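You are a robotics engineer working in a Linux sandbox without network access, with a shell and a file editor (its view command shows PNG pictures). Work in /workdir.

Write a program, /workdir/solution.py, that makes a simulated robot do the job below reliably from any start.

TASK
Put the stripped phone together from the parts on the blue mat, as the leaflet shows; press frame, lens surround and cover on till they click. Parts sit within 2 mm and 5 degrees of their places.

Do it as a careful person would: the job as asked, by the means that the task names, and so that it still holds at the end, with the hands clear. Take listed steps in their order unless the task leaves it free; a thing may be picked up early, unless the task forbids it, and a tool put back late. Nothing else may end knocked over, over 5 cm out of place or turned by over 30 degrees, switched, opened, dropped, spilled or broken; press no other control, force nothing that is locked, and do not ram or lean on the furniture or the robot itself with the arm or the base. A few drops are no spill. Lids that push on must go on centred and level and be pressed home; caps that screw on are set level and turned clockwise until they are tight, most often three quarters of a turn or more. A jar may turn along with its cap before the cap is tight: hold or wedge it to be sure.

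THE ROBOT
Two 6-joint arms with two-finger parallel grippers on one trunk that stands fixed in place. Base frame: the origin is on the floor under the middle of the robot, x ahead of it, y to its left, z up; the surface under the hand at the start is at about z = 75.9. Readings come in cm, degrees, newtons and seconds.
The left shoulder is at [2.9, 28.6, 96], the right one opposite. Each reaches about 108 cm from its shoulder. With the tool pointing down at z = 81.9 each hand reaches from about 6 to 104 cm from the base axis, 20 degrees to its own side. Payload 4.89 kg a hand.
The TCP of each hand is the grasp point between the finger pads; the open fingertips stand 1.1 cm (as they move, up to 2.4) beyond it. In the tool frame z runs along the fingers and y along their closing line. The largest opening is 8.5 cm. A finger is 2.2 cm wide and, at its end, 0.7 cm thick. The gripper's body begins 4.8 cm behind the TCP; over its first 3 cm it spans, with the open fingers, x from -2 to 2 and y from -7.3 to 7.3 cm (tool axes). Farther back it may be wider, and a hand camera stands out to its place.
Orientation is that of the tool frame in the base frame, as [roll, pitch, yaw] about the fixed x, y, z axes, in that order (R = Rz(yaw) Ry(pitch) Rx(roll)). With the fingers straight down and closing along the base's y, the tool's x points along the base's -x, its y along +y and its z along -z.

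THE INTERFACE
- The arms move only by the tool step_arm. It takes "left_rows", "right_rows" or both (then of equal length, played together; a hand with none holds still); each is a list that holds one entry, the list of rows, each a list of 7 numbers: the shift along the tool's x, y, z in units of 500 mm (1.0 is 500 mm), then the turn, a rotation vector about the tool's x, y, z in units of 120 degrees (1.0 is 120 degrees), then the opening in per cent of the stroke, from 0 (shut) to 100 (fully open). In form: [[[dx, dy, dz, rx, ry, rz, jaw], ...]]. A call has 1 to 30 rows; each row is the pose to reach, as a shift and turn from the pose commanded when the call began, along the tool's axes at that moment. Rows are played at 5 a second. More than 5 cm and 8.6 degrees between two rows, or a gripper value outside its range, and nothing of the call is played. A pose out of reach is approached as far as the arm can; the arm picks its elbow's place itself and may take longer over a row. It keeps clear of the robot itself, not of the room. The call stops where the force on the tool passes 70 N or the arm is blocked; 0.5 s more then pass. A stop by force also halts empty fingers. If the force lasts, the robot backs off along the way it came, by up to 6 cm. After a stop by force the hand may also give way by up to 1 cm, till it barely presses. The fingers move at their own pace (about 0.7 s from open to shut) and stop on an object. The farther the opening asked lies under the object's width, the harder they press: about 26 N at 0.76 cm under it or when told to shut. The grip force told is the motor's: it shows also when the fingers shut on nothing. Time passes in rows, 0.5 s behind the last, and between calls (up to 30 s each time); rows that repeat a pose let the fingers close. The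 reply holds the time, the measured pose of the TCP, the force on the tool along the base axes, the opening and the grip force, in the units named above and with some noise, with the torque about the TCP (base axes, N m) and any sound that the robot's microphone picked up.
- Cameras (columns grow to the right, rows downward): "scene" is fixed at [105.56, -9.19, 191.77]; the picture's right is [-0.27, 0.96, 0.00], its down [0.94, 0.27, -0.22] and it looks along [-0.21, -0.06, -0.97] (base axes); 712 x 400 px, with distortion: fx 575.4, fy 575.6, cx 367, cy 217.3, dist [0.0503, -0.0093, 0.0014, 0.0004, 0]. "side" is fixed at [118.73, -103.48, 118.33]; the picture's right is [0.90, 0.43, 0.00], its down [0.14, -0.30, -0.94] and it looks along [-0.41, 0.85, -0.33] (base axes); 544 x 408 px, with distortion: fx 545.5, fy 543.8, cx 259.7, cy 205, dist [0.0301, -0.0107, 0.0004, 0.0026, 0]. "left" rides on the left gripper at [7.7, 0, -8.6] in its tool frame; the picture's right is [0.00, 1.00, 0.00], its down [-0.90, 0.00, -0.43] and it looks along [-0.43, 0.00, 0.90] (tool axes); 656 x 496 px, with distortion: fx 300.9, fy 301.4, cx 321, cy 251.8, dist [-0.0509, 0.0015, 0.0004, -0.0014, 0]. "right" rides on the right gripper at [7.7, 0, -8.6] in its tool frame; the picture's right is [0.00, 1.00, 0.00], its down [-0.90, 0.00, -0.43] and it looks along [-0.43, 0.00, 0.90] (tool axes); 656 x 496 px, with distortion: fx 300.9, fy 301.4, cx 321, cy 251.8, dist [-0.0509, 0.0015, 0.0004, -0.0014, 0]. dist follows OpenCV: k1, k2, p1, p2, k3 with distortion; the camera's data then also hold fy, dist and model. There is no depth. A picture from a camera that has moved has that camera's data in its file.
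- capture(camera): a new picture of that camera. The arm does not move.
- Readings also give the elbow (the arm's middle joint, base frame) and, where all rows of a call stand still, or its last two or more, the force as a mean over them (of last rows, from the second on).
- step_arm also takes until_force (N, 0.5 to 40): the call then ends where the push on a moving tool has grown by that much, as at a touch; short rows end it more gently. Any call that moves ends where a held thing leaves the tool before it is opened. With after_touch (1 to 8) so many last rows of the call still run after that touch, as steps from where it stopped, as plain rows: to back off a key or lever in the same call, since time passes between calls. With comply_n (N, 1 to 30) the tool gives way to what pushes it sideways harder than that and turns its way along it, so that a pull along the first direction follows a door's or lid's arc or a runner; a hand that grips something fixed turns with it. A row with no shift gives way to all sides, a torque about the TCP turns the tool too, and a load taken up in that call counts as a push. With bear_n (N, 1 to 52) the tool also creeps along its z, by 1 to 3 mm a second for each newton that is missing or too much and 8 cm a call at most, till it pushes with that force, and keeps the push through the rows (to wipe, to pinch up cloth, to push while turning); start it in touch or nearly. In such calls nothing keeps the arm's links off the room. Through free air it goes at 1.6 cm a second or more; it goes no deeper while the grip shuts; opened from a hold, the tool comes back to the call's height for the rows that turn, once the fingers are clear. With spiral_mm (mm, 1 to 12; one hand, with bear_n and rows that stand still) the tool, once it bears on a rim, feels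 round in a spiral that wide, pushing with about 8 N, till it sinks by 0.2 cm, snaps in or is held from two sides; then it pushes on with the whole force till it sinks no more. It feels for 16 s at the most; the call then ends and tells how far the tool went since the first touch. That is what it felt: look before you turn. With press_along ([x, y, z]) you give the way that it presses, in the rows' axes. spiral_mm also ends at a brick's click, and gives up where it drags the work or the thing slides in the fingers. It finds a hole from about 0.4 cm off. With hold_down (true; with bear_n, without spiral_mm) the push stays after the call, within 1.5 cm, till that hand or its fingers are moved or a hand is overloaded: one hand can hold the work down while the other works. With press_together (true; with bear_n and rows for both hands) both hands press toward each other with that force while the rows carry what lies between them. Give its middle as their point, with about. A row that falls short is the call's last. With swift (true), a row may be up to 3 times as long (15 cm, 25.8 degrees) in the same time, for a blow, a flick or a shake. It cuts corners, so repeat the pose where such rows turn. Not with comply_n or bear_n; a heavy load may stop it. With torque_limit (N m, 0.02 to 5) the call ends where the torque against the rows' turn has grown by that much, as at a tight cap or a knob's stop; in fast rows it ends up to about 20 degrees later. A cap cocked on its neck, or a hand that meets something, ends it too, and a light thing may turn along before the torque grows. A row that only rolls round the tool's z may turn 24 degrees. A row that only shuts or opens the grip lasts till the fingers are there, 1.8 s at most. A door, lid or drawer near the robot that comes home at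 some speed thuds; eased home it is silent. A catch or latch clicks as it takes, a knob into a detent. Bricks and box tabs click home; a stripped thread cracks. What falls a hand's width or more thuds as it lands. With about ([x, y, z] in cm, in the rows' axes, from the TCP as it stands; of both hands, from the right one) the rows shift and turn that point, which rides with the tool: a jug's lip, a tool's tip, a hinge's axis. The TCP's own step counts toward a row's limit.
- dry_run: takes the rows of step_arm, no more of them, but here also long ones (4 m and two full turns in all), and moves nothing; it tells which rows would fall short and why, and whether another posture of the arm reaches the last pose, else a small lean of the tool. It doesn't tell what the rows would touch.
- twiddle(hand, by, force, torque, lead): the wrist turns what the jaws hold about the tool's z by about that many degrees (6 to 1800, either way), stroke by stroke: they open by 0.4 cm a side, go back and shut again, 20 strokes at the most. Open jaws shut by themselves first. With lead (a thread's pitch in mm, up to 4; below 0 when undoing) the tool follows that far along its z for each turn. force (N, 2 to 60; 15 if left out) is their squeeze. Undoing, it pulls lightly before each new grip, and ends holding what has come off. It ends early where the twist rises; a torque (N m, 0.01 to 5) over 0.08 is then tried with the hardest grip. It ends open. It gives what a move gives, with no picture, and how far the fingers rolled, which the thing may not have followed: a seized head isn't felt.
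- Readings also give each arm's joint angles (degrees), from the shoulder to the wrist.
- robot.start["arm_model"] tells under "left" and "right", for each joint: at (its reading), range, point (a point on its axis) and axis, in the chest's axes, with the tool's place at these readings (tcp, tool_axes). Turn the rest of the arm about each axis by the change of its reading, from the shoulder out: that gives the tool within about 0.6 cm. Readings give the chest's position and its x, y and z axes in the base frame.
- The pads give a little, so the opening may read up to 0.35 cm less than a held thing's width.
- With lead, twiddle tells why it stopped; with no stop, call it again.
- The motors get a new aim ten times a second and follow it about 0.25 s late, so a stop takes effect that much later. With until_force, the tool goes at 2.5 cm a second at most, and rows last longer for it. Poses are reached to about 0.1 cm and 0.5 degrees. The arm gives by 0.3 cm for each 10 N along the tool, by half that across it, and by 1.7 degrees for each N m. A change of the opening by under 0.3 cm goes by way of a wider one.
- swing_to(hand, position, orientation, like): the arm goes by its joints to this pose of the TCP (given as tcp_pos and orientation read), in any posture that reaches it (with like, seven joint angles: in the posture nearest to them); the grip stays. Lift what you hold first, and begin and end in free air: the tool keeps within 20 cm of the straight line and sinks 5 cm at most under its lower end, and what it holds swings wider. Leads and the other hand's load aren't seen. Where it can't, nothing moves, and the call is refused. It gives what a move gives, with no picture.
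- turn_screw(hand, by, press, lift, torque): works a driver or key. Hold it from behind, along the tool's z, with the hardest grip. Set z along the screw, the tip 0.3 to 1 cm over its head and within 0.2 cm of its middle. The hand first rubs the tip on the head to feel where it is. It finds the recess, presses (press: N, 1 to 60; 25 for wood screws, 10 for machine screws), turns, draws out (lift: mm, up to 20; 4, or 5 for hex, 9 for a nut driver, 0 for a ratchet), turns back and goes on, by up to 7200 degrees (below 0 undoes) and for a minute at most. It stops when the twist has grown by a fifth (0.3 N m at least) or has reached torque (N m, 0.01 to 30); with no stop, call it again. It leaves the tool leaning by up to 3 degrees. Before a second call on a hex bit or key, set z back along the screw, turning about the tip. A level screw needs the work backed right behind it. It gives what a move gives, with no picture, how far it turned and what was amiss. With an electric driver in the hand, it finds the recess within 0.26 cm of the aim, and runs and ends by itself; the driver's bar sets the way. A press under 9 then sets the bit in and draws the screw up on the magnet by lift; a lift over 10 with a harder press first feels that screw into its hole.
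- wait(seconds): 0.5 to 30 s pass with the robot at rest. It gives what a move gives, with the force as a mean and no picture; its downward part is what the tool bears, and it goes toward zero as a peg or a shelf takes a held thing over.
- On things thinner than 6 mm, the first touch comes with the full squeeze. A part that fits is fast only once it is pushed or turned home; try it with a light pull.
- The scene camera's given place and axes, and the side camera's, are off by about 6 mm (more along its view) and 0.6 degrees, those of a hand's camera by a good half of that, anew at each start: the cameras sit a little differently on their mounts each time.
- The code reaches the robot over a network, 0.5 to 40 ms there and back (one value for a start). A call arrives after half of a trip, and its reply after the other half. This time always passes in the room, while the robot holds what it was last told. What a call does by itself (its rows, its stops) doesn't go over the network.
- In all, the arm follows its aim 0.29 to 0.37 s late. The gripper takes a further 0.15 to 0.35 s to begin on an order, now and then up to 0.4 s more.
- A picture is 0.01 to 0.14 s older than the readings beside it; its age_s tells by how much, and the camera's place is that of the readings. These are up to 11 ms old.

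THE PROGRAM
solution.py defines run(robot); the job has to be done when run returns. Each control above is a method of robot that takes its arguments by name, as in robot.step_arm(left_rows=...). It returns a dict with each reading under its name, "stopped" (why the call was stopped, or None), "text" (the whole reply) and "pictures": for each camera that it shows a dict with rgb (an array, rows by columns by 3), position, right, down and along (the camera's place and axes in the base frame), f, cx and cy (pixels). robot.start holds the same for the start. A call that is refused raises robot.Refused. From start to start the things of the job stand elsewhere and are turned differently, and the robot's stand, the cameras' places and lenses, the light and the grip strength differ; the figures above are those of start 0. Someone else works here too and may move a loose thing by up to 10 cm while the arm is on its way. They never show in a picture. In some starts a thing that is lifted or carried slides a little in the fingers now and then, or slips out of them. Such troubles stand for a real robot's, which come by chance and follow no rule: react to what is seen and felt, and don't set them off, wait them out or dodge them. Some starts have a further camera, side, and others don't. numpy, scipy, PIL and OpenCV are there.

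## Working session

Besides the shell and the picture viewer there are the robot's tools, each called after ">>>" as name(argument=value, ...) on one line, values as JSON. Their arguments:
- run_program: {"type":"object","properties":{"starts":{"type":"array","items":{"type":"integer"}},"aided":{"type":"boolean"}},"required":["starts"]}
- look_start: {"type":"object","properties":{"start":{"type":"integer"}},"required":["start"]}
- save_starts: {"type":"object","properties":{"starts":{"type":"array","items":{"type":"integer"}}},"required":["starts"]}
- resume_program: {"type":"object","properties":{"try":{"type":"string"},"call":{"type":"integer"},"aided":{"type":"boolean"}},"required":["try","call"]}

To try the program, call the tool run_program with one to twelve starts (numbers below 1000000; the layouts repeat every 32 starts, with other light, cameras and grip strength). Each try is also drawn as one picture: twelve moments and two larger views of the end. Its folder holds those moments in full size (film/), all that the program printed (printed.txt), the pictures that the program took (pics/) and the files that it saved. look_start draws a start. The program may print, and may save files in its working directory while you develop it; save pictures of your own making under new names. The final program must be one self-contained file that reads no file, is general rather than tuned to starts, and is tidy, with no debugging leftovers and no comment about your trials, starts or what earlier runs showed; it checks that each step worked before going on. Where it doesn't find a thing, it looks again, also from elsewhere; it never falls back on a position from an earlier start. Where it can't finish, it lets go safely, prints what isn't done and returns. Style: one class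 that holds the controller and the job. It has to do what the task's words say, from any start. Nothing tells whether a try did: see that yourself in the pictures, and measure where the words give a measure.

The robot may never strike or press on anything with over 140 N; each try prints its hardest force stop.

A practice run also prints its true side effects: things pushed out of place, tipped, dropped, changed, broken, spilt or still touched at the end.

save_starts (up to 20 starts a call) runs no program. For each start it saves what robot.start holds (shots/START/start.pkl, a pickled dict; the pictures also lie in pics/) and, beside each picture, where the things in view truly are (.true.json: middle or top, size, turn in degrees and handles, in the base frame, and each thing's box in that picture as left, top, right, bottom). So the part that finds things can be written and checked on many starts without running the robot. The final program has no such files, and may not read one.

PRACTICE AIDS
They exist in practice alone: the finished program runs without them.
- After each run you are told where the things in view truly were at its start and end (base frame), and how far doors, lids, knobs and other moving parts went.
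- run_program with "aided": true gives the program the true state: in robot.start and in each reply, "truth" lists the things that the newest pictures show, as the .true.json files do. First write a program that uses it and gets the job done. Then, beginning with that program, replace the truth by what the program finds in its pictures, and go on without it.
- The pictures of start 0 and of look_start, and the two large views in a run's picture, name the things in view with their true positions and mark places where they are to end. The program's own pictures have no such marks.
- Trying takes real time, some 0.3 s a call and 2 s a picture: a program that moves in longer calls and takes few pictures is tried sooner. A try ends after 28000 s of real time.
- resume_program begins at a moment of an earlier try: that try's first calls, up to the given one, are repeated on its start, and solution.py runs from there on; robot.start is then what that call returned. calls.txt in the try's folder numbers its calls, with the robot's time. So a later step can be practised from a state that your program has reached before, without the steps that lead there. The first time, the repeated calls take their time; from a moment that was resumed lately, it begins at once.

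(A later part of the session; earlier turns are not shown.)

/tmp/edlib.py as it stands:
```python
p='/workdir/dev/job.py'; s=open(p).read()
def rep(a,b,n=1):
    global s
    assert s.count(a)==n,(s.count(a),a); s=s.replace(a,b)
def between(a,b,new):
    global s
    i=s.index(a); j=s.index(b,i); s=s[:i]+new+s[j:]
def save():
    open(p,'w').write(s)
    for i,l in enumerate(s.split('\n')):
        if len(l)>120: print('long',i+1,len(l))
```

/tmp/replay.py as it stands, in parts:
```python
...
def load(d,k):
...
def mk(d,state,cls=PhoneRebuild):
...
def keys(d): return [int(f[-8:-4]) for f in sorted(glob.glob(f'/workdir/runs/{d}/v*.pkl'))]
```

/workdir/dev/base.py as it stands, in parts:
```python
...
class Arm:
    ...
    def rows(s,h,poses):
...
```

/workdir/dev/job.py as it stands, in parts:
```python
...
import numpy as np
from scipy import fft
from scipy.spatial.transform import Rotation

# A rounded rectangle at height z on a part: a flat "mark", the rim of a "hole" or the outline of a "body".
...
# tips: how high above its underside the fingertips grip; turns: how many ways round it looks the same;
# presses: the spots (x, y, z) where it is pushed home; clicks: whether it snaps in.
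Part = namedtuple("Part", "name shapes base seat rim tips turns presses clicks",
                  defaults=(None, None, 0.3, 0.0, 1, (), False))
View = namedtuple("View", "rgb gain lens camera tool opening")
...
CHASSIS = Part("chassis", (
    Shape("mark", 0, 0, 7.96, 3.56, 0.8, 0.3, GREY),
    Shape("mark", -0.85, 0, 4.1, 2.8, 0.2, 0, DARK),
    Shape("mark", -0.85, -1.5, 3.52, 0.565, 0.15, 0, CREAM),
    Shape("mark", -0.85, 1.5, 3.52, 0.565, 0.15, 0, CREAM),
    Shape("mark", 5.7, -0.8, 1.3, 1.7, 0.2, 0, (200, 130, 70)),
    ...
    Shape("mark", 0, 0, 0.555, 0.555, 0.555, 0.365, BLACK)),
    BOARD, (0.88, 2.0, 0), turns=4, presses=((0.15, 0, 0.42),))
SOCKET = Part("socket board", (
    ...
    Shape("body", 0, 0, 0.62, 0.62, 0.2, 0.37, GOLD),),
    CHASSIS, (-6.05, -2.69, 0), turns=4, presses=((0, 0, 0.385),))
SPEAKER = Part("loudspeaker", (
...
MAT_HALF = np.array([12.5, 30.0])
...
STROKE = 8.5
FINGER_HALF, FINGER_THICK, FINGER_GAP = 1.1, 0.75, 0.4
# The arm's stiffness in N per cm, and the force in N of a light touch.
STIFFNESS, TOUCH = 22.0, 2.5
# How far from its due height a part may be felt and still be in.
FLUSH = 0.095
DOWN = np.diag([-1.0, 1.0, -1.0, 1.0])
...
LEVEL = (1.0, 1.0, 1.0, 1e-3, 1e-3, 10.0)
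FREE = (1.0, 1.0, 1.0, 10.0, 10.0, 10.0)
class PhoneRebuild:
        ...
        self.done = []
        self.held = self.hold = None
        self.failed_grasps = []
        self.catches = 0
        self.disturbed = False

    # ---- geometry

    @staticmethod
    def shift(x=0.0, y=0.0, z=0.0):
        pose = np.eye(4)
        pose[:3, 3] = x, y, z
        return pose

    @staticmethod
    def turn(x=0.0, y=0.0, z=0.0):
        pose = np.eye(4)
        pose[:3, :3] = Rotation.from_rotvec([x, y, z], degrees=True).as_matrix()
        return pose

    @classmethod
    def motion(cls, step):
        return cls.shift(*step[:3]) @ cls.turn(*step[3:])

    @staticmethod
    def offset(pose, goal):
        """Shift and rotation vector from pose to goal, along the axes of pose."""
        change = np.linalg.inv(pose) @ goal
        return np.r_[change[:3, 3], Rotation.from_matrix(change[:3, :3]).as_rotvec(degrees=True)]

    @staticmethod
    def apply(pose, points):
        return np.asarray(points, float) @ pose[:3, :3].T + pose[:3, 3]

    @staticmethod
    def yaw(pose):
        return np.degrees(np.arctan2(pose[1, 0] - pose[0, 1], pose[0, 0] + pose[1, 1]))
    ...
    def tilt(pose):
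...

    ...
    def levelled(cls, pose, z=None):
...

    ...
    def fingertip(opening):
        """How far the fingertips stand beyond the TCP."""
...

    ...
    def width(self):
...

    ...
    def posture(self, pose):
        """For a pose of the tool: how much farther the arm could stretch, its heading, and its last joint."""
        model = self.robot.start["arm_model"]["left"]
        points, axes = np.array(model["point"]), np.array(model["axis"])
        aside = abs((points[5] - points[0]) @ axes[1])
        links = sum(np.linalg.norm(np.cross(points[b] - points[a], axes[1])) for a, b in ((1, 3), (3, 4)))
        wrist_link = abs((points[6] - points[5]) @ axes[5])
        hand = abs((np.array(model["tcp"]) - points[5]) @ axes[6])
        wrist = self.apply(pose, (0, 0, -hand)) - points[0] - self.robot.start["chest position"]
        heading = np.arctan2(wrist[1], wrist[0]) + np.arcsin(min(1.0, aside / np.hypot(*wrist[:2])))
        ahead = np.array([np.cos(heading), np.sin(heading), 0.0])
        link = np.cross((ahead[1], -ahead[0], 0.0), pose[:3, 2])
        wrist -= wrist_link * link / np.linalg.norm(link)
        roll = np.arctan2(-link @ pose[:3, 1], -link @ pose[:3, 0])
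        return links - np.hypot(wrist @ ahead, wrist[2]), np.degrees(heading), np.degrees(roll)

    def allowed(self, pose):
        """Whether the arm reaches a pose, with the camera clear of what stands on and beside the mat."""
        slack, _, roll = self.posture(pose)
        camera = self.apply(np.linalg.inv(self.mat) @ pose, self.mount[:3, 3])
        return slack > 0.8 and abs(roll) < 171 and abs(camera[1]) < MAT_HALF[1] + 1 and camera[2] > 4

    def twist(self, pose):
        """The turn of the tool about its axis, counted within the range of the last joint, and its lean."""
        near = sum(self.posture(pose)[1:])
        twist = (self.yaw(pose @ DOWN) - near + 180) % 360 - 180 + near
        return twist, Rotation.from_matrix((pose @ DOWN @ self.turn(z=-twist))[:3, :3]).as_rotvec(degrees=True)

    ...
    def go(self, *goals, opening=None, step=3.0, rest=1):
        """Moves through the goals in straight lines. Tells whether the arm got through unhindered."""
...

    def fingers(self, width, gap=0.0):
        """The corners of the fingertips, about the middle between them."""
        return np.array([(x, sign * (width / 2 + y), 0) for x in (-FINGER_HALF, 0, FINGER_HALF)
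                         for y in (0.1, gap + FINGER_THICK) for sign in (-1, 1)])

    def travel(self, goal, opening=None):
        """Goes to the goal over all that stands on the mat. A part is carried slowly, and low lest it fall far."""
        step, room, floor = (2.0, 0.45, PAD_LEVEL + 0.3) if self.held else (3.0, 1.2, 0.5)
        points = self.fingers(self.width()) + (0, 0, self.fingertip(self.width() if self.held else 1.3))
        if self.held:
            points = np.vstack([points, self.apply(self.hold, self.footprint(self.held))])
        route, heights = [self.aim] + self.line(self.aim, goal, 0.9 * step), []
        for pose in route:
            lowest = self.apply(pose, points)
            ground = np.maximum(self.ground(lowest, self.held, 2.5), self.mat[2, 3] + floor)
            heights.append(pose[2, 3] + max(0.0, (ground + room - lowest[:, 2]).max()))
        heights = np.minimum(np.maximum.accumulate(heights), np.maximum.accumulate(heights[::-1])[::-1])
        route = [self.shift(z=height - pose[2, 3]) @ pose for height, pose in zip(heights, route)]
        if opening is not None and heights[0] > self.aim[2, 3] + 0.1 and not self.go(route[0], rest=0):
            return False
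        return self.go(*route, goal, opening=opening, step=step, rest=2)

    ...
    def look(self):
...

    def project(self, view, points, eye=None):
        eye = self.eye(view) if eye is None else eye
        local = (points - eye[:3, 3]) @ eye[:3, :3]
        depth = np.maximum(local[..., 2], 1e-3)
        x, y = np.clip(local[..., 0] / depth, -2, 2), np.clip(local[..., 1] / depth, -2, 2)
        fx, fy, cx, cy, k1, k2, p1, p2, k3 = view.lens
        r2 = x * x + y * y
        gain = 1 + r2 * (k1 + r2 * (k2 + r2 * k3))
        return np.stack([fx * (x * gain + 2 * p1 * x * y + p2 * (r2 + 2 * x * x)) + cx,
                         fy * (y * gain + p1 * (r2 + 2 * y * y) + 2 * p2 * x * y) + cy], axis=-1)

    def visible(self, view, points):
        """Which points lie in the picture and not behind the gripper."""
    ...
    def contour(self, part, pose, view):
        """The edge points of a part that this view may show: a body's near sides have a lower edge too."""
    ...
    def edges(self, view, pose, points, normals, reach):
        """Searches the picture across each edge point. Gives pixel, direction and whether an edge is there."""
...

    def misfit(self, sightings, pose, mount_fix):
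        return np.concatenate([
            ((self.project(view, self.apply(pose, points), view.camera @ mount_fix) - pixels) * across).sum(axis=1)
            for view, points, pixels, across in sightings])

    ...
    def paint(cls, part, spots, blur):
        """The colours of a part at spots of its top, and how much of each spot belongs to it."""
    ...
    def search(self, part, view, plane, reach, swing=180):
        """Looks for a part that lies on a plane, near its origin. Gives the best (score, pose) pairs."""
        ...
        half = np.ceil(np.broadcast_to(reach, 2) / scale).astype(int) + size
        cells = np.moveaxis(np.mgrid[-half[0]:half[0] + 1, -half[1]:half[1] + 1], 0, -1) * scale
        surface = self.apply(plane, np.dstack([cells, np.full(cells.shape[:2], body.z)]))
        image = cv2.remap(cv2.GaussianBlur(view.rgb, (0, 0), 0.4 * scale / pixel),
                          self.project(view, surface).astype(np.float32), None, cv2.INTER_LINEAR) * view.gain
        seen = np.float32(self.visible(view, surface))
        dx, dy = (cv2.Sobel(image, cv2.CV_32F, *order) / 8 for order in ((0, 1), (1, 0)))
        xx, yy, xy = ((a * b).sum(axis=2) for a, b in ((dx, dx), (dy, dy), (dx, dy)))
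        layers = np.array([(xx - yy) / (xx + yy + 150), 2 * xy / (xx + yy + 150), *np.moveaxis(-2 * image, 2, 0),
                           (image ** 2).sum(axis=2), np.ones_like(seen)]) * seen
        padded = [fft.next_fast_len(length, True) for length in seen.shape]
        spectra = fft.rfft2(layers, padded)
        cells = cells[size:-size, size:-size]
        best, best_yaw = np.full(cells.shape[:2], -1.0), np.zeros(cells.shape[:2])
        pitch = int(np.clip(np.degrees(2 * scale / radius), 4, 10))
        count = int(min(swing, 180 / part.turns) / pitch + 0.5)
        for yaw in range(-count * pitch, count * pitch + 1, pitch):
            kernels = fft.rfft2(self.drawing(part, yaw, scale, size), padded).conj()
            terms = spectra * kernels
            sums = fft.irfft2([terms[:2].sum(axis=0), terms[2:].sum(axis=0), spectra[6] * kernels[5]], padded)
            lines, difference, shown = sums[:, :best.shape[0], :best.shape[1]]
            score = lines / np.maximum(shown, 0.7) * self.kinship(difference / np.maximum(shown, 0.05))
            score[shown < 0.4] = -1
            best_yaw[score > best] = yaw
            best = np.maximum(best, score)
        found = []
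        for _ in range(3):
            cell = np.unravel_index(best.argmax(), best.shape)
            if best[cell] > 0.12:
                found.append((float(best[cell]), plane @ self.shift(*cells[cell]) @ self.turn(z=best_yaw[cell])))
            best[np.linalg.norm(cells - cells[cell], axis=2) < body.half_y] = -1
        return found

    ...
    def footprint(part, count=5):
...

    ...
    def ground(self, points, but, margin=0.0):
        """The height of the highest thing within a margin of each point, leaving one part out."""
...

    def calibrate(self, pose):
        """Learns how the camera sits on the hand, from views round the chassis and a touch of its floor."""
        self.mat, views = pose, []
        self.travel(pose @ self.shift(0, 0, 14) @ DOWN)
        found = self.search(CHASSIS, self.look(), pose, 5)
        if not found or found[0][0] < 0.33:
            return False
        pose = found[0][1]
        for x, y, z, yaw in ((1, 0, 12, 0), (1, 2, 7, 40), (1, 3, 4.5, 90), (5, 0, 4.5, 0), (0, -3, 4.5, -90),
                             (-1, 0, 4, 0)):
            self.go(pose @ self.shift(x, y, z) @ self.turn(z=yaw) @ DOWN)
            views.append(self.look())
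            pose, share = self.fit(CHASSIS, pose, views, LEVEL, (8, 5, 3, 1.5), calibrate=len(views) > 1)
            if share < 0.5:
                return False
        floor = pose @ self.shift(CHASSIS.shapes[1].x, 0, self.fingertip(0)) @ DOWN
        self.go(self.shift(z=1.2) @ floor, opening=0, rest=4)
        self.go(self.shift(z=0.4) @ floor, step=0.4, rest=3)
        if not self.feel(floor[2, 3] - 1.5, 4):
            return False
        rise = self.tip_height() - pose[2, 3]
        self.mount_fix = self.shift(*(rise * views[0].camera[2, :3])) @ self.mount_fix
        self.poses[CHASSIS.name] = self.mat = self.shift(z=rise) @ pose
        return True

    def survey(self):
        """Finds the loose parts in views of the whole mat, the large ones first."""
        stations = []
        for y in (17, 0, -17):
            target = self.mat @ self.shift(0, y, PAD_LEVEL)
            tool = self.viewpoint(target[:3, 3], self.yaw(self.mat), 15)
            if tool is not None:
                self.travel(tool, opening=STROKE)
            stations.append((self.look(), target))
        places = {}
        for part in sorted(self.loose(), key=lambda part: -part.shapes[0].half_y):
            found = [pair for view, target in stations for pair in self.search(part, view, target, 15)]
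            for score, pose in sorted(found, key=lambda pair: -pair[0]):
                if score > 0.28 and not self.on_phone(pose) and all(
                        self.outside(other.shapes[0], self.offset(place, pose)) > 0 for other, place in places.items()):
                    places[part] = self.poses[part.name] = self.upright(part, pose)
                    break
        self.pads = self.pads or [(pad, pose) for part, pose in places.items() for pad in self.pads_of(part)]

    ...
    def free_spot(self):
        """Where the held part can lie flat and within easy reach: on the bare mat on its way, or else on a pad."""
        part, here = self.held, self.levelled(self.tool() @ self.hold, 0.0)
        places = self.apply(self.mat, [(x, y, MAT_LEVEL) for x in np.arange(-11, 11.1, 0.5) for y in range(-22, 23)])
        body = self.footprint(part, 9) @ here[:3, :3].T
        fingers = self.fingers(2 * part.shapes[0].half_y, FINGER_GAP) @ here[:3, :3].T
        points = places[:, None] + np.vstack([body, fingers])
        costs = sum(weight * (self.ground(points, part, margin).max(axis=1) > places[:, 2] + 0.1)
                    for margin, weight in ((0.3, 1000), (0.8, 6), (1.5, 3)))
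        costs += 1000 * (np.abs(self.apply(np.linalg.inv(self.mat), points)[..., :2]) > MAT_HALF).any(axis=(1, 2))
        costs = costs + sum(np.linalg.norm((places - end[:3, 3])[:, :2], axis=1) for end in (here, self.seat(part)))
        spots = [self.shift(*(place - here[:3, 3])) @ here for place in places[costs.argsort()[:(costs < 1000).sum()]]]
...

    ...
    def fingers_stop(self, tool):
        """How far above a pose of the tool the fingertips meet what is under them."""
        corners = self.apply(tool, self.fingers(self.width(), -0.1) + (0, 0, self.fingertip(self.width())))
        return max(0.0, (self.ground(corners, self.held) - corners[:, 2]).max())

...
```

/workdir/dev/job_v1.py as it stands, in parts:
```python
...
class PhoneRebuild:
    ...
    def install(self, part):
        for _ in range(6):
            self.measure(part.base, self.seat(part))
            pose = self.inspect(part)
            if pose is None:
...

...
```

View /tmp/cal.png

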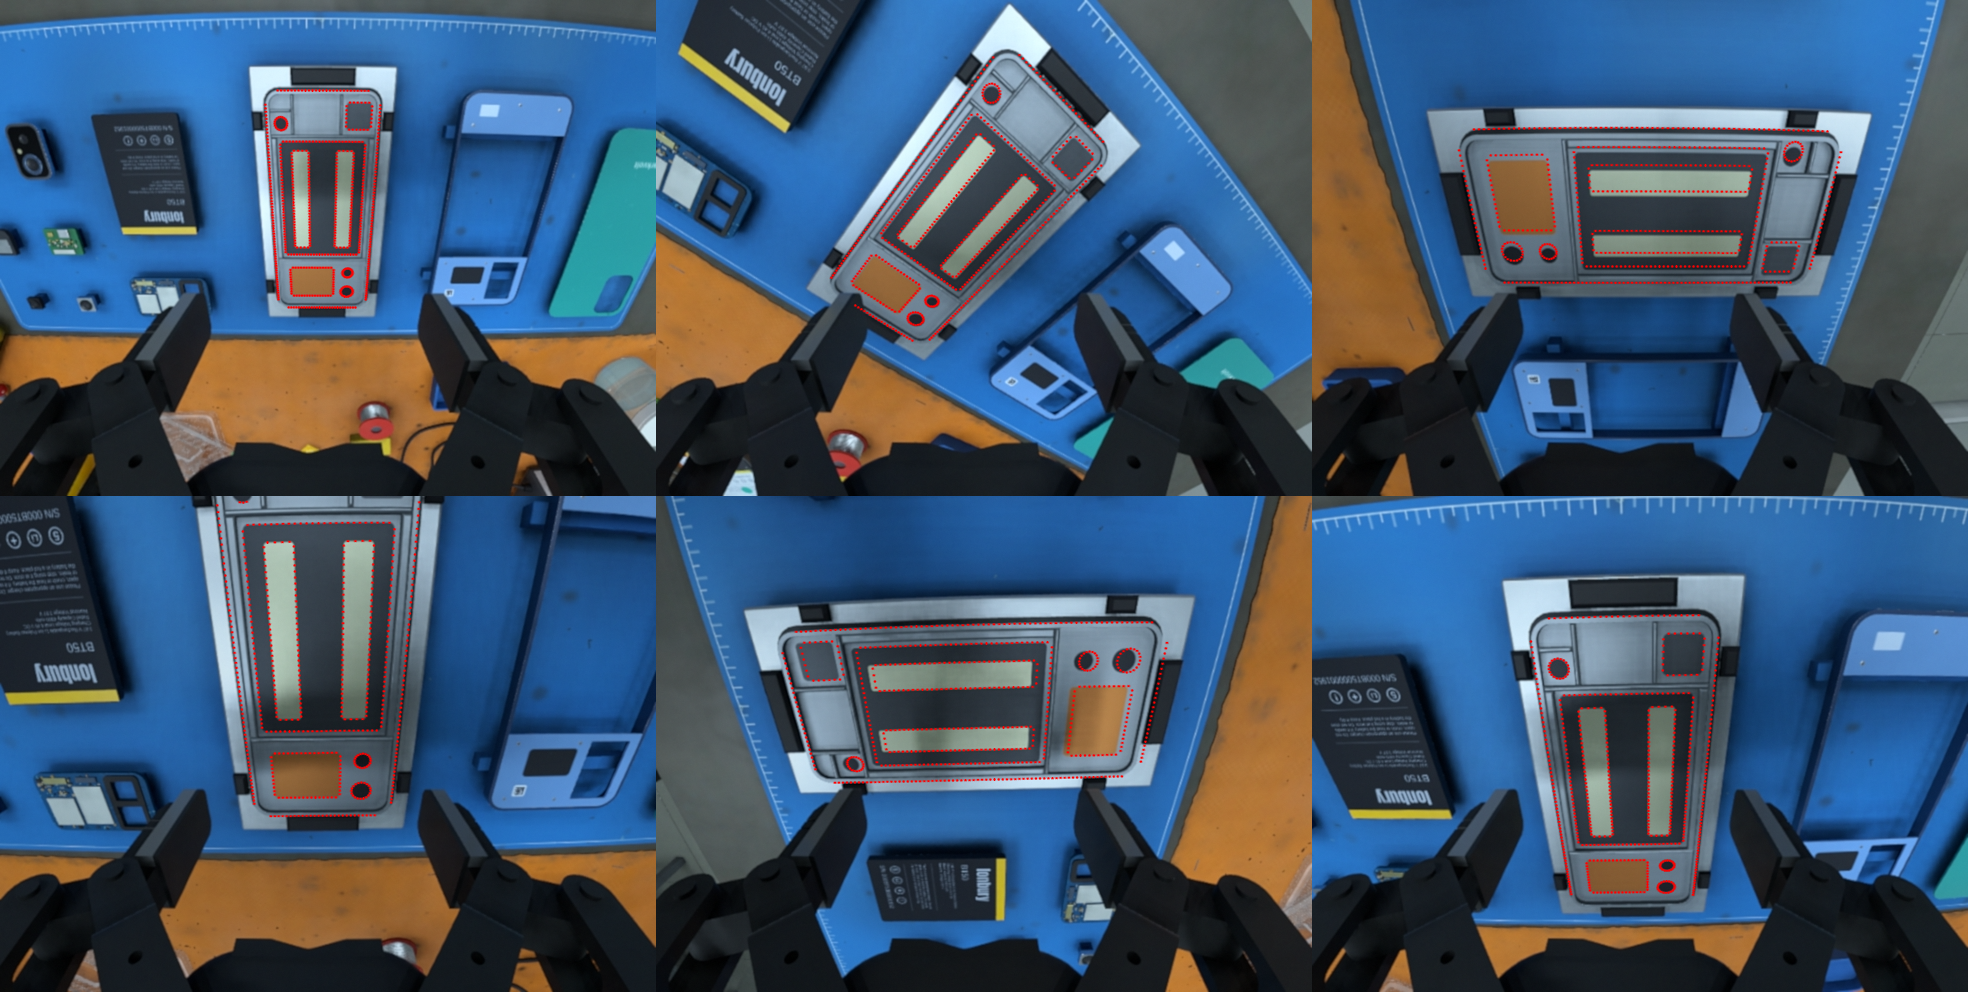

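```bash
cd /tmp; cat > t_wr.py <<'EOF'
from replay import *
from scipy.spatial.transform import Rotation
for d in sys.argv[1:]:
    K=keys(d); v,st,_=load(d,K[12]); J=mk(d,st); rows=[]
    model=J.robot.start['arm_model']['left']
    for l in open(f'/workdir/runs/{d}/steps.txt'):
        m=re.match(r'(\d+) t=\S+ p=(\[.*?\]) o=(\[.*?\])',l)
        pose=J.shift(*eval(m[2])); pose[:3,:3]=Rotation.from_euler('xyz',eval(m[3]),degrees=True).as_matrix()
        points, axes = np.array(model["point"]), np.array(model["axis"])
        aside = abs((points[5] - points[0]) @ axes[1])
        wrist_link = abs((points[6] - points[5]) @ axes[5])
        hand = abs((np.array(model["tcp"]) - points[5]) @ axes[6])
        w0=J.apply(pose, (0, 0, -hand))
        wrist = w0 - points[0] - J.robot.start["chest position"]
        heading = np.arctan2(wrist[1], wrist[0]) + np.arcsin(min(1.0, aside / np.hypot(*wrist[:2])))
        ahead = np.array([np.cos(heading), np.sin(heading), 0.0])
        link = np.cross((ahead[1], -ahead[0], 0.0), pose[:3, 2])
        w1=w0-wrist_link*link/np.linalg.norm(link)
        rows.append((w1[2]-76.5,w0[2]-76.5,J.tilt(pose),int(m[1])))
    rows.sort(); print(d,'hand',round(hand,1),'link',round(wrist_link,1),np.array(rows[:1 if '25' not in d else 14]).round(1).tolist())
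EOF
python3 t_wr.py 019_start25 018_start25 019_start2 019_start10 019_start14 019_start19; grep -n -E "TEXT.*blocked" /workdir/runs/019_start25/log.txt | cut -c1-60; sed -n '/INSTALL small/,$p' /workdir/runs/019_start25/log.txt | grep -E "locate|refine|PICK|grasp|grip|TRUTH|SET_DOWN|FREE|feel|settle" | cut -c1-190 | head -64
```

```text
019_start25 hand 24.2 link 10.0 [[7.3, 14.5, 71.3, 140.0], [7.3, 14.5, 71.2, 141.0], [7.6, 14.7, 70.8, 143.0], [8.1, 14.7, 67.2, 139.0], [9.2, 16.7, 55.1, 105.0], [9.2, 16.7, 55.1, 106.0], [9.3, 16.1, 55.3, 113.0], [9.3, 16.8, 55.1, 104.0], [9.3, 16.1, 55.2, 114.0], [9.3, 16.1, 55.1, 112.0], [9.4, 16.9, 55.1, 103.0], [9.5, 16.3, 55.1, 111.0], [9.6, 17.1, 55.1, 102.0], [9.7, 16.5, 55.1, 110.0]]
018_start25 hand 24.2 link 10.0 [[9.2, 16.7, 54.9, 106.0], [9.2, 16.7, 54.9, 107.0], [9.3, 16.1, 55.1, 114.0], [9.3, 16.2, 55.1, 113.0], [9.4, 16.9, 54.9, 104.0], [9.4, 16.9, 54.9, 105.0], [9.5, 16.3, 54.9, 112.0], [9.6, 16.4, 54.9, 111.0], [9.6, 17.1, 54.9, 103.0], [9.7, 17.2, 54.9, 102.0], [9.8, 16.6, 54.9, 110.0], [10.2, 17.0, 55.0, 115.0], [10.3, 17.8, 54.9, 108.0], [12.8, 19.6, 55.0, 116.0]]
019_start2 hand 24.2 link 10.0 [[12.9, 19.5, 45.3, 126.0]]
019_start10 hand 24.2 link 10.0 [[10.6, 18.0, 50.0, 114.0]]
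019_start14 hand 24.2 link 10.0 [[18.7, 23.6, 30.2, 108.0]]
019_start19 hand 24.2 link 10.0 [[23.4, 24.5, 32.8, 155.0]]
225:  [140] TEXT stopped in row 4 (left hand): the arm was b
227:  [141] TEXT stopped in row 2 (left hand): the arm was b
[94]    TRUTH logic board ([88.5, 4.0, 78.3], -90.0, 0, [78.1, 78.5])
[100]  refine 0.55 [  8.199 -25.731  -0.37   -0.      0.     -0.748]
[100]  refine 0.94 [  8.616 -25.718  -0.82   -0.      0.     -0.131]
[100]  refine 0.29 [  7.302 -25.561   0.526  -0.      0.      1.649]
[100]  refine 0.43 [  8.883 -25.719  -0.82   -0.      0.      0.47 ]
[100] locate small camera -> [  8.616 -25.718  -0.82   -0.      0.     -0.131] [ 91.301 -21.817  77.332]
[100]  grasp (array([ -0.593,   1.027,   1.991, -56.817,  32.803, 109.144]), 1.63, 0.0)
[104]  feel(2.5) False x3 tips=-1.117 at [  8.003 -24.622] [-0.08, 0.05, -0.17] catches 0
[105]  settle x1 err [-0.021  0.078  0.022] [-0.04   0.1    0.028] F=-0.1
[106]  grip 0.54 -> 1.53 g=18.9 F=[-0.03, 0.04, 0.18] tips=-1.231
[108]     TRUTH small camera ([91.3, -21.8, 78.6], -88.0, 2, [78.4, 78.8])
[108] PICK small camera -> True
[108]  FREE_SPOT  -> [ 2.    -7.    -1.62  -0.     0.    -0.099]
[113]  feel(2.5) True x4 tips=-1.791 at [ 1.305 -5.821] [-0.39, -0.13, 4.32] catches 0
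[114]  grip 2.13 -> 2.05 g=0.0 F=[-1.02, -1.58, 1.12] tips=-1.750
[115] SET_DOWN  -> None
[118]    TRUTH small camera ([84.7, -3.0, 76.7], -81.0, 0, [76.5, 76.9])
[124]  refine 0.39 [ 1.83  -6.484 -0.388 -0.     0.     8.944]
[124]  refine 0.40 [  1.865  -6.714  -0.581 -32.258   8.048   8.48 ]
[124]  refine 0.97 [ 1.959 -6.962 -1.62  -0.     0.     8.224]
[124]  refine 0.97 [ 1.958 -6.961 -1.617 -0.     0.     8.182]
[124]  refine 0.97 [ 1.959 -6.962 -1.62  -0.     0.     8.222]
[124]  refine 0.38 [ 1.903 -6.498 -0.458 -0.     0.     8.817]
[124]  refine 0.39 [ 1.829 -6.484 -0.386 -0.     0.     8.797]
[124]  refine 0.97 [ 1.959 -6.962 -1.62  -0.     0.     8.227]
[124] locate small camera -> [ 1.959 -6.962 -1.62  -0.     0.     8.227] [84.749 -3.023 76.532]
[124]  grasp (array([ 0.   , -0.   ,  2.425,  0.   ,  0.   , -0.   ]), 1.19, 0.0)
[127]  feel(2.5) True x2 tips=-1.350 at [ 1.924 -6.967] [0.36, -1.1, 2.34] catches 0
[128]  grip 2.59 -> 2.54 g=0.0 F=[1.14, -2.6, 2.19] tips=-1.316
[129] PICK small camera -> False
[132]    TRUTH phone battery ([80.3, -8.6, 77.5], -91.0, 0, [77.3, 77.7])
[138]  refine 0.86 [  6.327  -3.93   -0.42   27.299 -14.389   8.233]
[138]  refine 0.85 [  6.302  -3.916  -0.367  27.909 -14.264   8.145]
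[138]  refine 0.53 [ 5.925 -3.718  0.472 33.267 -4.433 12.171]
[138]  refine 0.57 [ 1.956 -6.916 -1.62  -0.     0.     8.846]
[138]  refine 0.57 [ 1.956 -6.917 -1.62  -0.     0.     8.904]
[138]  refine 0.60 [ 1.957 -6.92  -1.62  -0.     0.     8.899]
[138]  refine 0.33 [ 1.815 -6.618 -0.628 -0.     0.    10.744]
[138]  refine 0.36 [ 1.799 -6.733 -0.82  -0.     0.     8.906]
[138] locate small camera -> [  6.327  -3.93   -0.42   27.299 -14.389   8.233] [89.134 -0.016 77.732]
[138]  grasp (array([  -1.004,   -0.366,    2.101,   68.229,   12.031, -146.317]), 1.53, 0.68)
[140] PICK small camera -> False
[142]    TRUTH logic board ([88.8, 3.7, 78.3], -90.0, 0, [78.1, 78.5])
[142]    TRUTH large camera ([91.7, -17.2, 77.5], -90.0, 0, [77.3, 77.7])
[142]    TRUTH small camera ([85.1, -3.4, 76.7], -81.0, 0, [76.5, 76.9])
[142]    TRUTH socket board ([85.7, -17.2, 77.5], -90.0, 0, [77.3, 77.7])
[142]    TRUTH phone loudspeaker ([85.7, -22.7, 77.5], -90.0, 0, [77.3, 77.7])
[142]    TRUTH vibration motor ([78.7, -22.7, 77.5], -90.0, 0, [77.3, 77.7])
[142]    TRUTH phone battery ([80.6, -9.0, 77.5], -91.0, 0, [77.3, 77.7])
[142]    TRUTH inner frame ([83.1, 16.4, 77.6], -90.0, 0, [77.3, 77.9])
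[142]    TRUTH lens surround ([78.7, -17.2, 77.5], -90.0, 0, [77.3, 77.8])
[142]    TRUTH teal phone cover ([84.9, 27.9, 77.4], -90.0, 0, [77.3, 77.4])
[142]    TRUTH phone chassis ([83.1, 3.6, 78.2], -90.0, 0, [77.9, 78.4])
[142]    TRUTH blue repair mat ([83.1, 3.6, 77.1], -90.0, 0, [75.9, 78.3])
[147]  refine 0.67 [ 6.529 -4.432 -0.614 26.565  4.788 -3.19 ]
[147]  refine 0.55 [ 6.593 -4.259 -0.336 -0.     0.    -1.266]
[147]  refine 0.56 [ 6.457 -4.617 -1.054 22.102  1.384 -0.924]
[147]  refine 0.55 [ 6.455 -4.623 -1.069 21.624  0.444 -0.471]
[147]  refine 0.67 [ 6.53  -4.435 -0.619 26.135  4.54  -3.196]
[147]  refine 0.46 [ 9.081  1.131 -1.376  0.395 22.752  0.362]
[147]  refine 0.48 [ 9.066  1.117 -0.82  -0.     0.     0.353]
[147]  refine 0.32 [ 9.332  1.163 -3.152 -0.     0.     0.274]
[147] locate small camera -> [ 6.529 -4.432 -0.614 26.565  4.788 -3.19 ] [89.334 -0.519 77.538]
[147]  grasp (array([ -1.17 ,   0.206,   1.992, -78.956,   6.908, 151.672]), 1.38, 0.58)
```

```bash
cd /workdir/runs; sed -n '/INSTALL loud/,/INSTALL batt/p' 019_start0/log.txt | grep -E "locate|PICK|grasp|grip|TRUTH|SET_DOWN|FREE|feel|settle|hold" | cut -c1-190 | head -42; echo;  sed -n '/INSTALL batt/,/INSTALL inner/p' 019_start2/log.txt | grep -E "locate|PICK|grasp|grip|TRUTH|SET_DOWN|FREE|feel|settle|hold" | cut -c1-190 | head -20
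```

```text
[259]    TRUTH vibration motor ([71.8, 6.3, 78.3], -91.0, 0, [78.1, 78.5])
[265] locate loudspeaker -> [  2.482 -26.292  -0.82   -0.     -0.     -0.213] [ 80.313 -17.269  77.332]
[265]  grasp (array([ -0.393,  -0.   ,   2.268, -15.688,   0.   , 179.315]), 2.04, 0.0)
[269]  feel(2.5) False x3 tips=-0.756 at [  2.045 -26.224] [-0.11, -0.03, -0.05] catches 0
[272]  settle x3 err [-0.024 -0.024 -0.004] [-0.082  0.1   -0.104] F=-0.1
[273]  grip 1.39 -> 2.03 g=16.0 F=[0.15, 0.03, -0.12] tips=-0.970
[275]     TRUTH phone loudspeaker ([80.3, -17.3, 78.6], -91.0, 2, [78.3, 78.8])
[275]  hold [  0.039  -0.024  -2.291 -15.691  -0.01  179.277]
[275] PICK loudspeaker -> True
[275]  FREE_SPOT  -> [ -0.5   -19.     -1.62   -0.     -0.     -0.164]
[279]  feel(2.5) True x3 tips=-1.517 at [ -0.884 -18.996] [-0.05, 0.03, 1.8] catches 0
[280]  grip 2.63 -> 2.7 g=0.5 F=[-0.6, 0.35, 2.31] tips=-1.515
[281] SET_DOWN  -> None
[284]    TRUTH phone loudspeaker ([77.3, -10.1, 76.7], -89.0, 0, [76.5, 76.9])
[290] locate loudspeaker -> [ -0.454 -19.051  -1.62   -0.     -0.      1.209] [ 77.377 -10.028  76.532]
[290]  grasp (array([ 0.   ,  0.   ,  2.443, -0.   ,  0.   , -0.   ]), 2.04, 0.0)
[294]  feel(2.5) False x3 tips=-1.399 at [ -0.541 -19.033] [0.1, -0.21, 0.15] catches 0
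[296]  settle x2 err [ 0.003  0.007 -0.003] [-0.     0.2    0.017] F=0.3
[297]  grip 1.39 -> 1.37 g=0.0 F=[0.08, 0.06, -0.13] tips=-1.605
[298]  grip 1.97 -> 2.0 g=0.1 F=[0.11, -0.08, -0.05] tips=-1.595
[299] PICK loudspeaker -> False
[302]    TRUTH phone loudspeaker ([77.8, -16.8, 76.7], -96.0, 0, [76.5, 76.9])
[304] locate loudspeaker -> None None
[316] locate loudspeaker -> [ -0.06  -25.795  -1.62   -0.     -0.     -5.746] [ 77.772 -16.772  76.532]
[316]  grasp (array([  0.211,  -0.   ,   2.588, -15.688,   0.   , 179.315]), 2.04, 0.0)
[320]  feel(2.5) False x3 tips=-1.258 at [  0.164 -25.827] [-0.07, -0.05, -0.02] catches 0
[322]  settle x2 err [ 0.024 -0.001 -0.028] [0.089 0.    0.061] F=-0.0
[323]  grip 1.39 -> 2.03 g=15.7 F=[0.04, 0.11, 0.08] tips=-1.464
[325]     TRUTH phone loudspeaker ([77.8, -16.8, 77.8], -96.0, 0, [77.6, 78.0])
[325]  hold [  0.708  -0.021  -2.475 -15.459  -0.004 179.326]
[325] PICK loudspeaker -> True
[325]  FREE_SPOT  -> [-9.5   -9.    -1.62  -0.    -0.    -5.799]
[329]  feel(2.5) True x3 tips=-1.537 at [-9.244 -9.016] [-0.37, 0.19, 3.25] catches 0
[330]  grip 2.63 -> 2.64 g=0.2 F=[0.06, 1.03, 2.18] tips=-1.508
[331] SET_DOWN  -> None
[335]    TRUTH phone loudspeaker ([68.3, 0.0, 76.7], -96.0, 0, [76.5, 76.9])
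[341] locate loudspeaker -> [-9.461 -8.985 -1.62  -0.    -0.    -5.873] [68.368  0.036 76.532]
[341]  grasp (array([ 0.   ,  0.   ,  2.443, -0.   ,  0.   , -0.   ]), 2.04, 0.0)
[345]  feel(2.5) False x3 tips=-1.525 at [-9.512 -8.986] [0.01, 0.46, -0.24] catches 0
[347]  settle x2 err [-0.041 -0.02   0.011] [-0.1   -0.     0.135] F=-0.3
[348]  grip 1.39 -> 2.03 g=15.8 F=[-0.02, 0.03, 0.01] tips=-1.579
[350]     TRUTH phone loudspeaker ([68.4, 0.0, 77.7], -96.0, 0, [77.5, 77.9])

[383]    TRUTH socket board ([71.3, 3.6, 78.3], -90.0, 0, [78.1, 78.6])
[383]    TRUTH phone loudspeaker ([71.3, 6.3, 78.3], -91.0, 0, [78.1, 78.6])
[389] locate battery -> [ -2.427 -12.479  -0.82    0.     -0.     -0.128] [75.315 -8.502 77.317]
[389]  grasp (array([-0.   , -0.   ,  1.892, -0.   , -0.   ,  0.   ]), 5.87, 0.0)
[393]  feel(2.5) False x3 tips=-0.756 at [ -2.471 -12.511] [-0.36, -0.01, -0.04] catches 0
[397]  settle x4 err [ 0.086  0.108 -0.018] [-0.2    0.1    0.029] F=-0.4
[398]  grip 5.22 -> 5.9 g=14.8 F=[0.1, 0.04, 0.45] tips=-0.831
[400]  grip 5.84 -> 5.85 g=0.0 F=[-0.21, -0.01, 0.16] tips=0.128
[401] PICK battery -> False
[404]    TRUTH phone battery ([75.3, -8.4, 77.5], -90.0, 0, [77.3, 77.7])
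[410] locate battery -> [ -2.417 -12.368  -0.82    0.     -0.      0.026] [75.325 -8.39  77.317]
[410]  grasp (array([ 0.999,  0.   ,  1.892, -0.   , -0.   ,  0.   ]), 5.87, 0.0)
[414]  feel(2.5) False x3 tips=-0.552 at [ -1.426 -12.293] [0.0, -0.05, -0.07] catches 0
[415]  settle x1 err [ 0.062  0.014 -0.018] [-0.     0.1    0.284] F=-0.1
[416]  grip 5.22 -> 5.91 g=17.6 F=[-0.09, 0.0, 0.01] tips=-0.849
[418]     TRUTH phone battery ([75.2, -8.4, 78.5], -90.0, 0, [78.3, 78.8])
[418]  hold [-1.073 -0.016 -1.958 -0.512 -0.499  0.391]
[418] PICK battery -> True
[420]     TRUTH phone battery ([77.0, 4.0, 79.7], -90.0, 1, [79.5, 80.0])
[420]  hold [-1.073 -0.018 -1.962 -0.509 -0.584  0.373]
```

```bash
cd /tmp; cat > ed1.py <<'EOF'
exec(open('/tmp/edlib.py').read())
rep("from scipy import fft\n","from scipy import fft\nfrom scipy.optimize import least_squares\n")
rep('''# presses: the spots (x, y, z) where it is pushed home; clicks: whether it snaps in.
Part = namedtuple("Part", "name shapes base seat rim tips turns presses clicks",
                  defaults=(None, None, 0.3, 0.0, 1, (), False))''',
'''# presses: the spots (x, y, z) where it is pushed home; clicks: whether it snaps in;
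# shine: by what factor it may look brighter or darker, as it catches the light.
Part = namedtuple("Part", "name shapes base seat rim tips turns presses clicks shine",
                  defaults=(None, None, 0.3, 0.0, 1, (), False, 1.2))''')
rep("presses=((0.15, 0, 0.42),))","presses=((0.15, 0, 0.42),), shine=2.0)")
rep("presses=((0, 0, 0.385),))","presses=((0, 0, 0.385),), shine=1.6)")
rep("FINGER_HALF, FINGER_THICK, FINGER_GAP = 1.1, 0.75, 0.4\n",
"FINGER_HALF, FINGER_THICK, FINGER_GAP = 1.1, 0.75, 0.4\n# A finger is thicker from some way above its tip.\nKNUCKLE_HEIGHT, KNUCKLE_THICK = 0.8, 1.7\n")
# posture: wrist height
rep('''"""For a pose of the tool: how much farther the arm could stretch, its heading, and its last joint."""''',
    '''"""For a pose of the tool: the arm's spare reach, its heading, its last joint, and the height of its wrist."""''')
rep('''        wrist = self.apply(pose, (0, 0, -hand)) - points[0] - self.robot.start["chest position"]
''','''        shoulder = points[0] + self.robot.start["chest position"]
        wrist = self.apply(pose, (0, 0, -hand)) - shoulder
''')
rep("return links - np.hypot(wrist @ ahead, wrist[2]), np.degrees(heading), np.degrees(roll)",
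    "return links - np.hypot(wrist @ ahead, wrist[2]), np.degrees(heading), np.degrees(roll), (shoulder + wrist)[2]")
between("    def allowed(self","    def twist(",'''    def allowed(self, pose):
        """Whether the arm reaches a pose, with wrist and camera clear of what stands on and beside the mat."""
        slack, _, roll, wrist = self.posture(pose)
        camera = self.apply(np.linalg.inv(self.mat) @ pose, self.mount[:3, 3])
        return (slack > 0.8 and abs(roll) < 171 and wrist > self.mat[2, 3] + 7.2
                and abs(camera[1]) < MAT_HALF[1] + 1 and camera[2] > 4)

''')
rep("near = sum(self.posture(pose)[1:])","near = sum(self.posture(pose)[1:3])")
between("    def fingers(self","    def travel(",'''    @staticmethod
    def fingers(width, gap=0.0):
        """The lower corners of the fingers, about the middle between their tips, with z up along them."""
        return np.array([(x, sign * (width / 2 + y), z) for x in (-FINGER_HALF, 0, FINGER_HALF) for sign in (-1, 1)
                         for y, z in ((0.1, 0), (gap + FINGER_THICK, 0), (gap + KNUCKLE_THICK, KNUCKLE_HEIGHT))])

''')
rep("points = self.fingers(self.width()) + (0, 0, self.fingertip(self.width() if self.held else 1.3))",
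    "points = (0, 0, self.fingertip(self.width() if self.held else 1.3)) - self.fingers(self.width())")
rep("corners = self.apply(tool, self.fingers(self.width(), -0.1) + (0, 0, self.fingertip(self.width())))",
    "corners = self.apply(tool, (0, 0, self.fingertip(self.width())) - self.fingers(self.width(), -0.1))")
rep("(self.ground(points, part, margin).max(axis=1) > places[:, 2] + 0.1)","(self.ground(points, part, margin) > points[..., 2] + 0.03).any(axis=1)")
# fit without calibration
rep('''    def project(self, view, points, eye=None):
        eye = self.eye(view) if eye is None else eye
''','''    def project(self, view, points):
        eye = self.eye(view)
''')
between("    def misfit(self","    @classmethod\n    def paint",'''    def misfit(self, sightings, pose):
        return np.concatenate([((self.project(view, self.apply(pose, points)) - pixels) * across).sum(axis=1)
                               for view, points, pixels, across in sightings])

    def fit(self, part, start, views, spread, reaches=(4, 2.5, 1.5, 1.5)):
        """Fits a part's pose to the edges in the views. Gives it and the share of its edges that are met."""
        pose, state, share = start, np.zeros(6), 0.0
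        stiffness = np.array(spread) ** -2.0
        for reach in reaches:
            sightings, total = [], 0
            for view in views:
                points, normals, count = self.contour(part, pose, view)
                if len(points):
                    pixels, across, found = self.edges(view, pose, points, normals, reach)
                    sightings.append((view, points[found], pixels[found], across[found]))
                    total += count
            if sum(len(sighting[1]) for sighting in sightings) < 10:
                return pose, 0.0
            for _ in range(4):
                error = self.misfit(sightings, pose)
                slopes = np.array([(self.misfit(sightings, start @ self.motion(state + 1e-3 * unit)) - error) / 1e-3
                                   for unit in np.eye(6)])
                weighted = slopes / (1 + (error / (0.25 * reach)) ** 2) ** 2
                state -= np.linalg.solve(weighted @ slopes.T + np.diag(stiffness), weighted @ error + stiffness * state)
                pose = start @ self.motion(state)
            share = (np.abs(self.misfit(sightings, pose)) < 0.7).sum() / max(total, 10)
        return pose, share

''')
# shine
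rep('''        layers = np.array([(xx - yy) / (xx + yy + 150), 2 * xy / (xx + yy + 150), *np.moveaxis(-2 * image, 2, 0),
''','''        layers = np.array([(xx - yy) / (xx + yy + 150), 2 * xy / (xx + yy + 150), *np.moveaxis(image, 2, 0),
''')
between("            sums = fft.irfft2(","            score[shown < 0.4]",'''            sums = fft.irfft2([terms[:2].sum(axis=0), spectra[6] * kernels[5], terms[2:5].sum(axis=0), *terms[5:]],
                              padded)
            lines, shown, *products = sums[:, :best.shape[0], :best.shape[1]]
            score = lines / np.maximum(shown, 0.7) * self.kinship(part, *(products / np.maximum(shown, 0.05)))
''')
rep("        for _ in range(3):\n            cell =","        for _ in range(6):\n            cell =")
between("    @staticmethod\n    def kinship","    @staticmethod\n    def exposure",'''    @staticmethod
    def kinship(part, shared, seen, known):
        """From the mean products of the colours seen and those known of a part to a figure between 0 and 1."""
        gain = np.clip(shared / np.maximum(known, 1), 1 / part.shine, part.shine)
        return 1 / (1 + np.maximum(seen - 2 * gain * shared + gain ** 2 * known, 0) / 110 ** 2)

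    def likeness(self, part, pose, views):
        """How well the colours seen at a pose match those of a part."""
        spots = self.footprint(part, 13) * 0.9 + (0, 0, part.shapes[0].z)
        colours, mask = self.paint(part, spots, 0.05)
        points, figures = self.apply(pose, spots), []
        for view in views:
            shown = self.visible(view, points) & (mask > 0.5)
            if shown.sum() > 10:
                pixels = self.project(view, points[shown])[None].astype(np.float32)
                seen, known = cv2.remap(view.rgb, pixels, None, cv2.INTER_LINEAR)[0] * view.gain, colours.T[shown]
                products = np.mean([seen * known, seen ** 2, known ** 2], axis=1).sum(axis=1)
                figures.append(self.kinship(part, *products))
        return float(np.mean(figures)) if figures else 0.0

''')
between("    def calibrate(self","        floor = pose @",'''    def calibrate(self, pose):
        """Learns how the camera sits on the hand, from views round the chassis and a touch of its floor."""
        self.mat, sightings = pose, []
        self.travel(pose @ self.shift(0, 0, 14) @ DOWN)
        for x, y, z, yaw in ((0, 0, 14, 0), (1, 2, 7, 40), (1, 3, 4.5, 90), (5, 0, 4.5, 0), (0, -3, 4.5, -90),
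                             (-1, 0, 4, 0)):
            self.go(pose @ self.shift(x, y, z) @ self.turn(z=yaw) @ DOWN)
            view = self.look()
            found = self.search(CHASSIS, view, pose, 5, 12)
            seen, share = self.fit(CHASSIS, found[0][1] if found else pose, [view], FREE, (8, 5, 3, 2, 1.5))
            if share < 0.7:
                return False
            sightings.append((view, seen))
            pose = self.levelled(seen)
        pose = self.reconcile(sightings, pose)
''')
rep("rise * views[0].camera[2, :3]","rise * view.camera[2, :3]")
rep('''    def survey(self):''','''    def reconcile(self, sightings, rough):
        """Corrects the camera's mount so that all views show the chassis at one level pose, and gives that pose."""
        outlines = [self.contour(CHASSIS, seen, view)[0] for view, seen in sightings]
        pixels = [self.project(view, self.apply(seen, points)) for (view, seen), points in zip(sightings, outlines)]

        def unpack(state):
            self.mount_fix = self.motion(state[:6])
            return rough @ self.shift(*state[6:9]) @ self.turn(z=state[9])

        def errors(state):
            pose = unpack(state)
            return np.concatenate([state[:6] / 0.5] + [(self.project(view, self.apply(pose, points)) - shown).ravel()
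                                                       for (view, _), points, shown in zip(sightings, outlines, pixels)])

        return unpack(least_squares(errors, np.zeros(10)).x)

    def survey(self):''')
save()
EOF
python3 ed1.py
cat > /tmp/t_cal.py <<'EOF'
from replay import *
for d in sys.argv[1:]:
    K=[k for k in keys(d) if k<=19]
    vs=[load(d,k) for k in K]
    J=mk(d,vs[2][1]); views=[v[0] for v in vs[1:2]+vs[3:8]]
    J.mount_fix=np.eye(4); pose=J.mat; S=[]; sh=[]
    for view in views:
        found = J.search(CHASSIS, view, pose, 5, 12)
        seen, share = J.fit(CHASSIS, found[0][1] if found else pose, [view], FREE, (8, 5, 3, 2, 1.5))
        S.append((view,seen)); sh+= [found[0][0],share]; pose=J.levelled(seen)
    pose=J.reconcile(S,pose)
    p2,share=J.fit(CHASSIS,pose,views,LEVEL,(1.5,))
    rise=78.13-pose[2,3]; J.mount_fix=J.shift(*(rise*view.camera[2,:3]))@J.mount_fix
    print(d[:3],d[9:].ljust(2),np.array(sh),f'joint {share:.2f}',J.offset(np.eye(4),pose)[[0,1,2,5]],J.offset(np.eye(4),J.mount_fix))
EOF
python3 t_cal.py $(cd /workdir/runs; ls -d 018_* 019_* | sort -t t -k3 -n)
```

```text
long 692 121
018 0  [0.64 0.99 0.66 0.97 0.61 0.58 0.6  1.   0.6  1.   0.63 0.77] joint 0.62 [77.84  8.96 68.34 -0.13] [ 0.09  0.24 -0.68  0.53  0.04 -0.34]
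019 0  [0.64 0.97 0.65 0.98 0.6  0.98 0.57 1.   0.59 0.99 0.62 0.76] joint 0.89 [77.81  9.02 79.34  0.03] [ 0.16  0.14 -0.72  0.35  0.04 -0.47]
018 1  [0.72 0.99 0.67 0.99 0.69 0.99 0.54 1.   0.65 0.98 0.65 1.  ] joint 0.98 [77.78 18.93 79.34 -0.07] [ 0.17 -0.41  0.6  -0.22 -0.43 -0.06]
019 2  [0.66 0.82 0.57 0.7  0.5  0.57 0.58 0.65 0.54 0.54 0.56 0.74] joint 0.52 [77.74  3.98 73.47 -0.17] [0.12 0.32 0.15 0.44 0.56 0.6 ]
019 3  [0.64 0.99 0.69 0.97 0.59 0.94 0.6  0.6  0.59 0.54 0.54 0.76] joint 0.51 [72.78  9.01 70.84 -0.08] [-0.16  0.28 -0.27  0.3   0.45  0.35]
018 5  [0.74 0.99 0.7  0.97 0.68 0.94 0.62 1.   0.68 1.   0.61 0.66] joint 0.78 [72.79 23.9  70.27 -0.21] [-0.07  0.38  0.51 -0.    0.29  0.4 ]
019 7  [0.76 0.99 0.68 1.   0.61 0.54 0.58 0.64 0.55 0.91 0.62 0.76] joint 0.65 [72.75 13.92 67.61 -0.83] [ 0.37  0.38  0.24  0.92 -0.32  1.04]
019 9  [0.72 0.99 0.68 0.94 0.65 0.98 0.56 0.62 0.6  0.52 0.59 0.72] joint 0.57 [82.82 19.08 75.01  0.22] [-0.21  0.33 -0.23  0.48  0.29 -0.14]
018 10 [0.65 0.99 0.65 0.97 0.6  0.57 0.52 1.   0.68 0.98 0.63 0.72] joint 0.67 [82.77  8.92 62.86 -0.51] [-0.32  0.33 -0.44  0.59  0.09  0.41]
019 10 [0.64 0.99 0.64 0.97 0.62 0.56 0.53 1.   0.68 1.   0.6  0.75] joint 0.61 [82.77  8.92 61.34 -0.75] [-0.3   0.31 -0.45  0.6   0.01  0.66]
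018 12 [0.72 0.77 0.54 0.98 0.69 0.99 0.54 0.71 0.59 0.59 0.55 0.74] joint 0.54 [77.65 24.04 67.56 -0.56] [-0.43  0.12  0.05 -0.24  0.79  0.53]
018 13 [0.73 1.   0.63 0.98 0.69 0.99 0.58 1.   0.66 1.   0.65 0.72] joint 0.90 [77.8  23.9  63.78 -0.05] [ 0.14  0.16  0.56 -0.02  0.22  0.36]
019 13 [0.73 0.99 0.64 0.97 0.68 0.97 0.58 1.   0.66 1.   0.66 0.73] joint 0.92 [77.8  23.97 83.08  0.2 ] [ 0.2   0.12  0.53 -0.09  0.17  0.08]
019 14 [0.68 0.95 0.61 0.92 0.67 0.94 0.62 0.98 0.65 0.89 0.6  0.98] joint 0.93 [82.78 14.04 76.79 -0.02] [ 0.27  0.28 -0.2  -0.31 -0.07  0.22]
018 19 [0.73 0.98 0.61 0.95 0.67 0.94 0.57 1.   0.62 0.97 0.63 0.71] joint 0.83 [72.75 18.99 70.09  0.14] [ 0.16  0.53  0.02  0.44  0.46 -0.21]
019 19 [0.74 0.98 0.6  0.95 0.66 0.95 0.57 1.   0.62 0.98 0.63 0.69] joint 0.86 [72.73 18.96 64.6   0.  ] [ 0.22  0.54  0.03  0.44  0.11 -0.18]
018 25 [0.74 1.   0.64 0.99 0.65 0.99 0.56 1.   0.63 0.99 0.56 1.  ] joint 0.99 [82.84  3.96 80.69 -0.13] [-0.36 -0.23  0.33  0.03  0.01 -0.05]
019 25 [0.74 0.99 0.64 0.99 0.65 0.98 0.55 1.   0.62 0.56 0.6  1.  ] joint 0.98 [82.84  3.95 80.4  -0.24] [-0.35 -0.22  0.31  0.04 -0.06  0.07]
```

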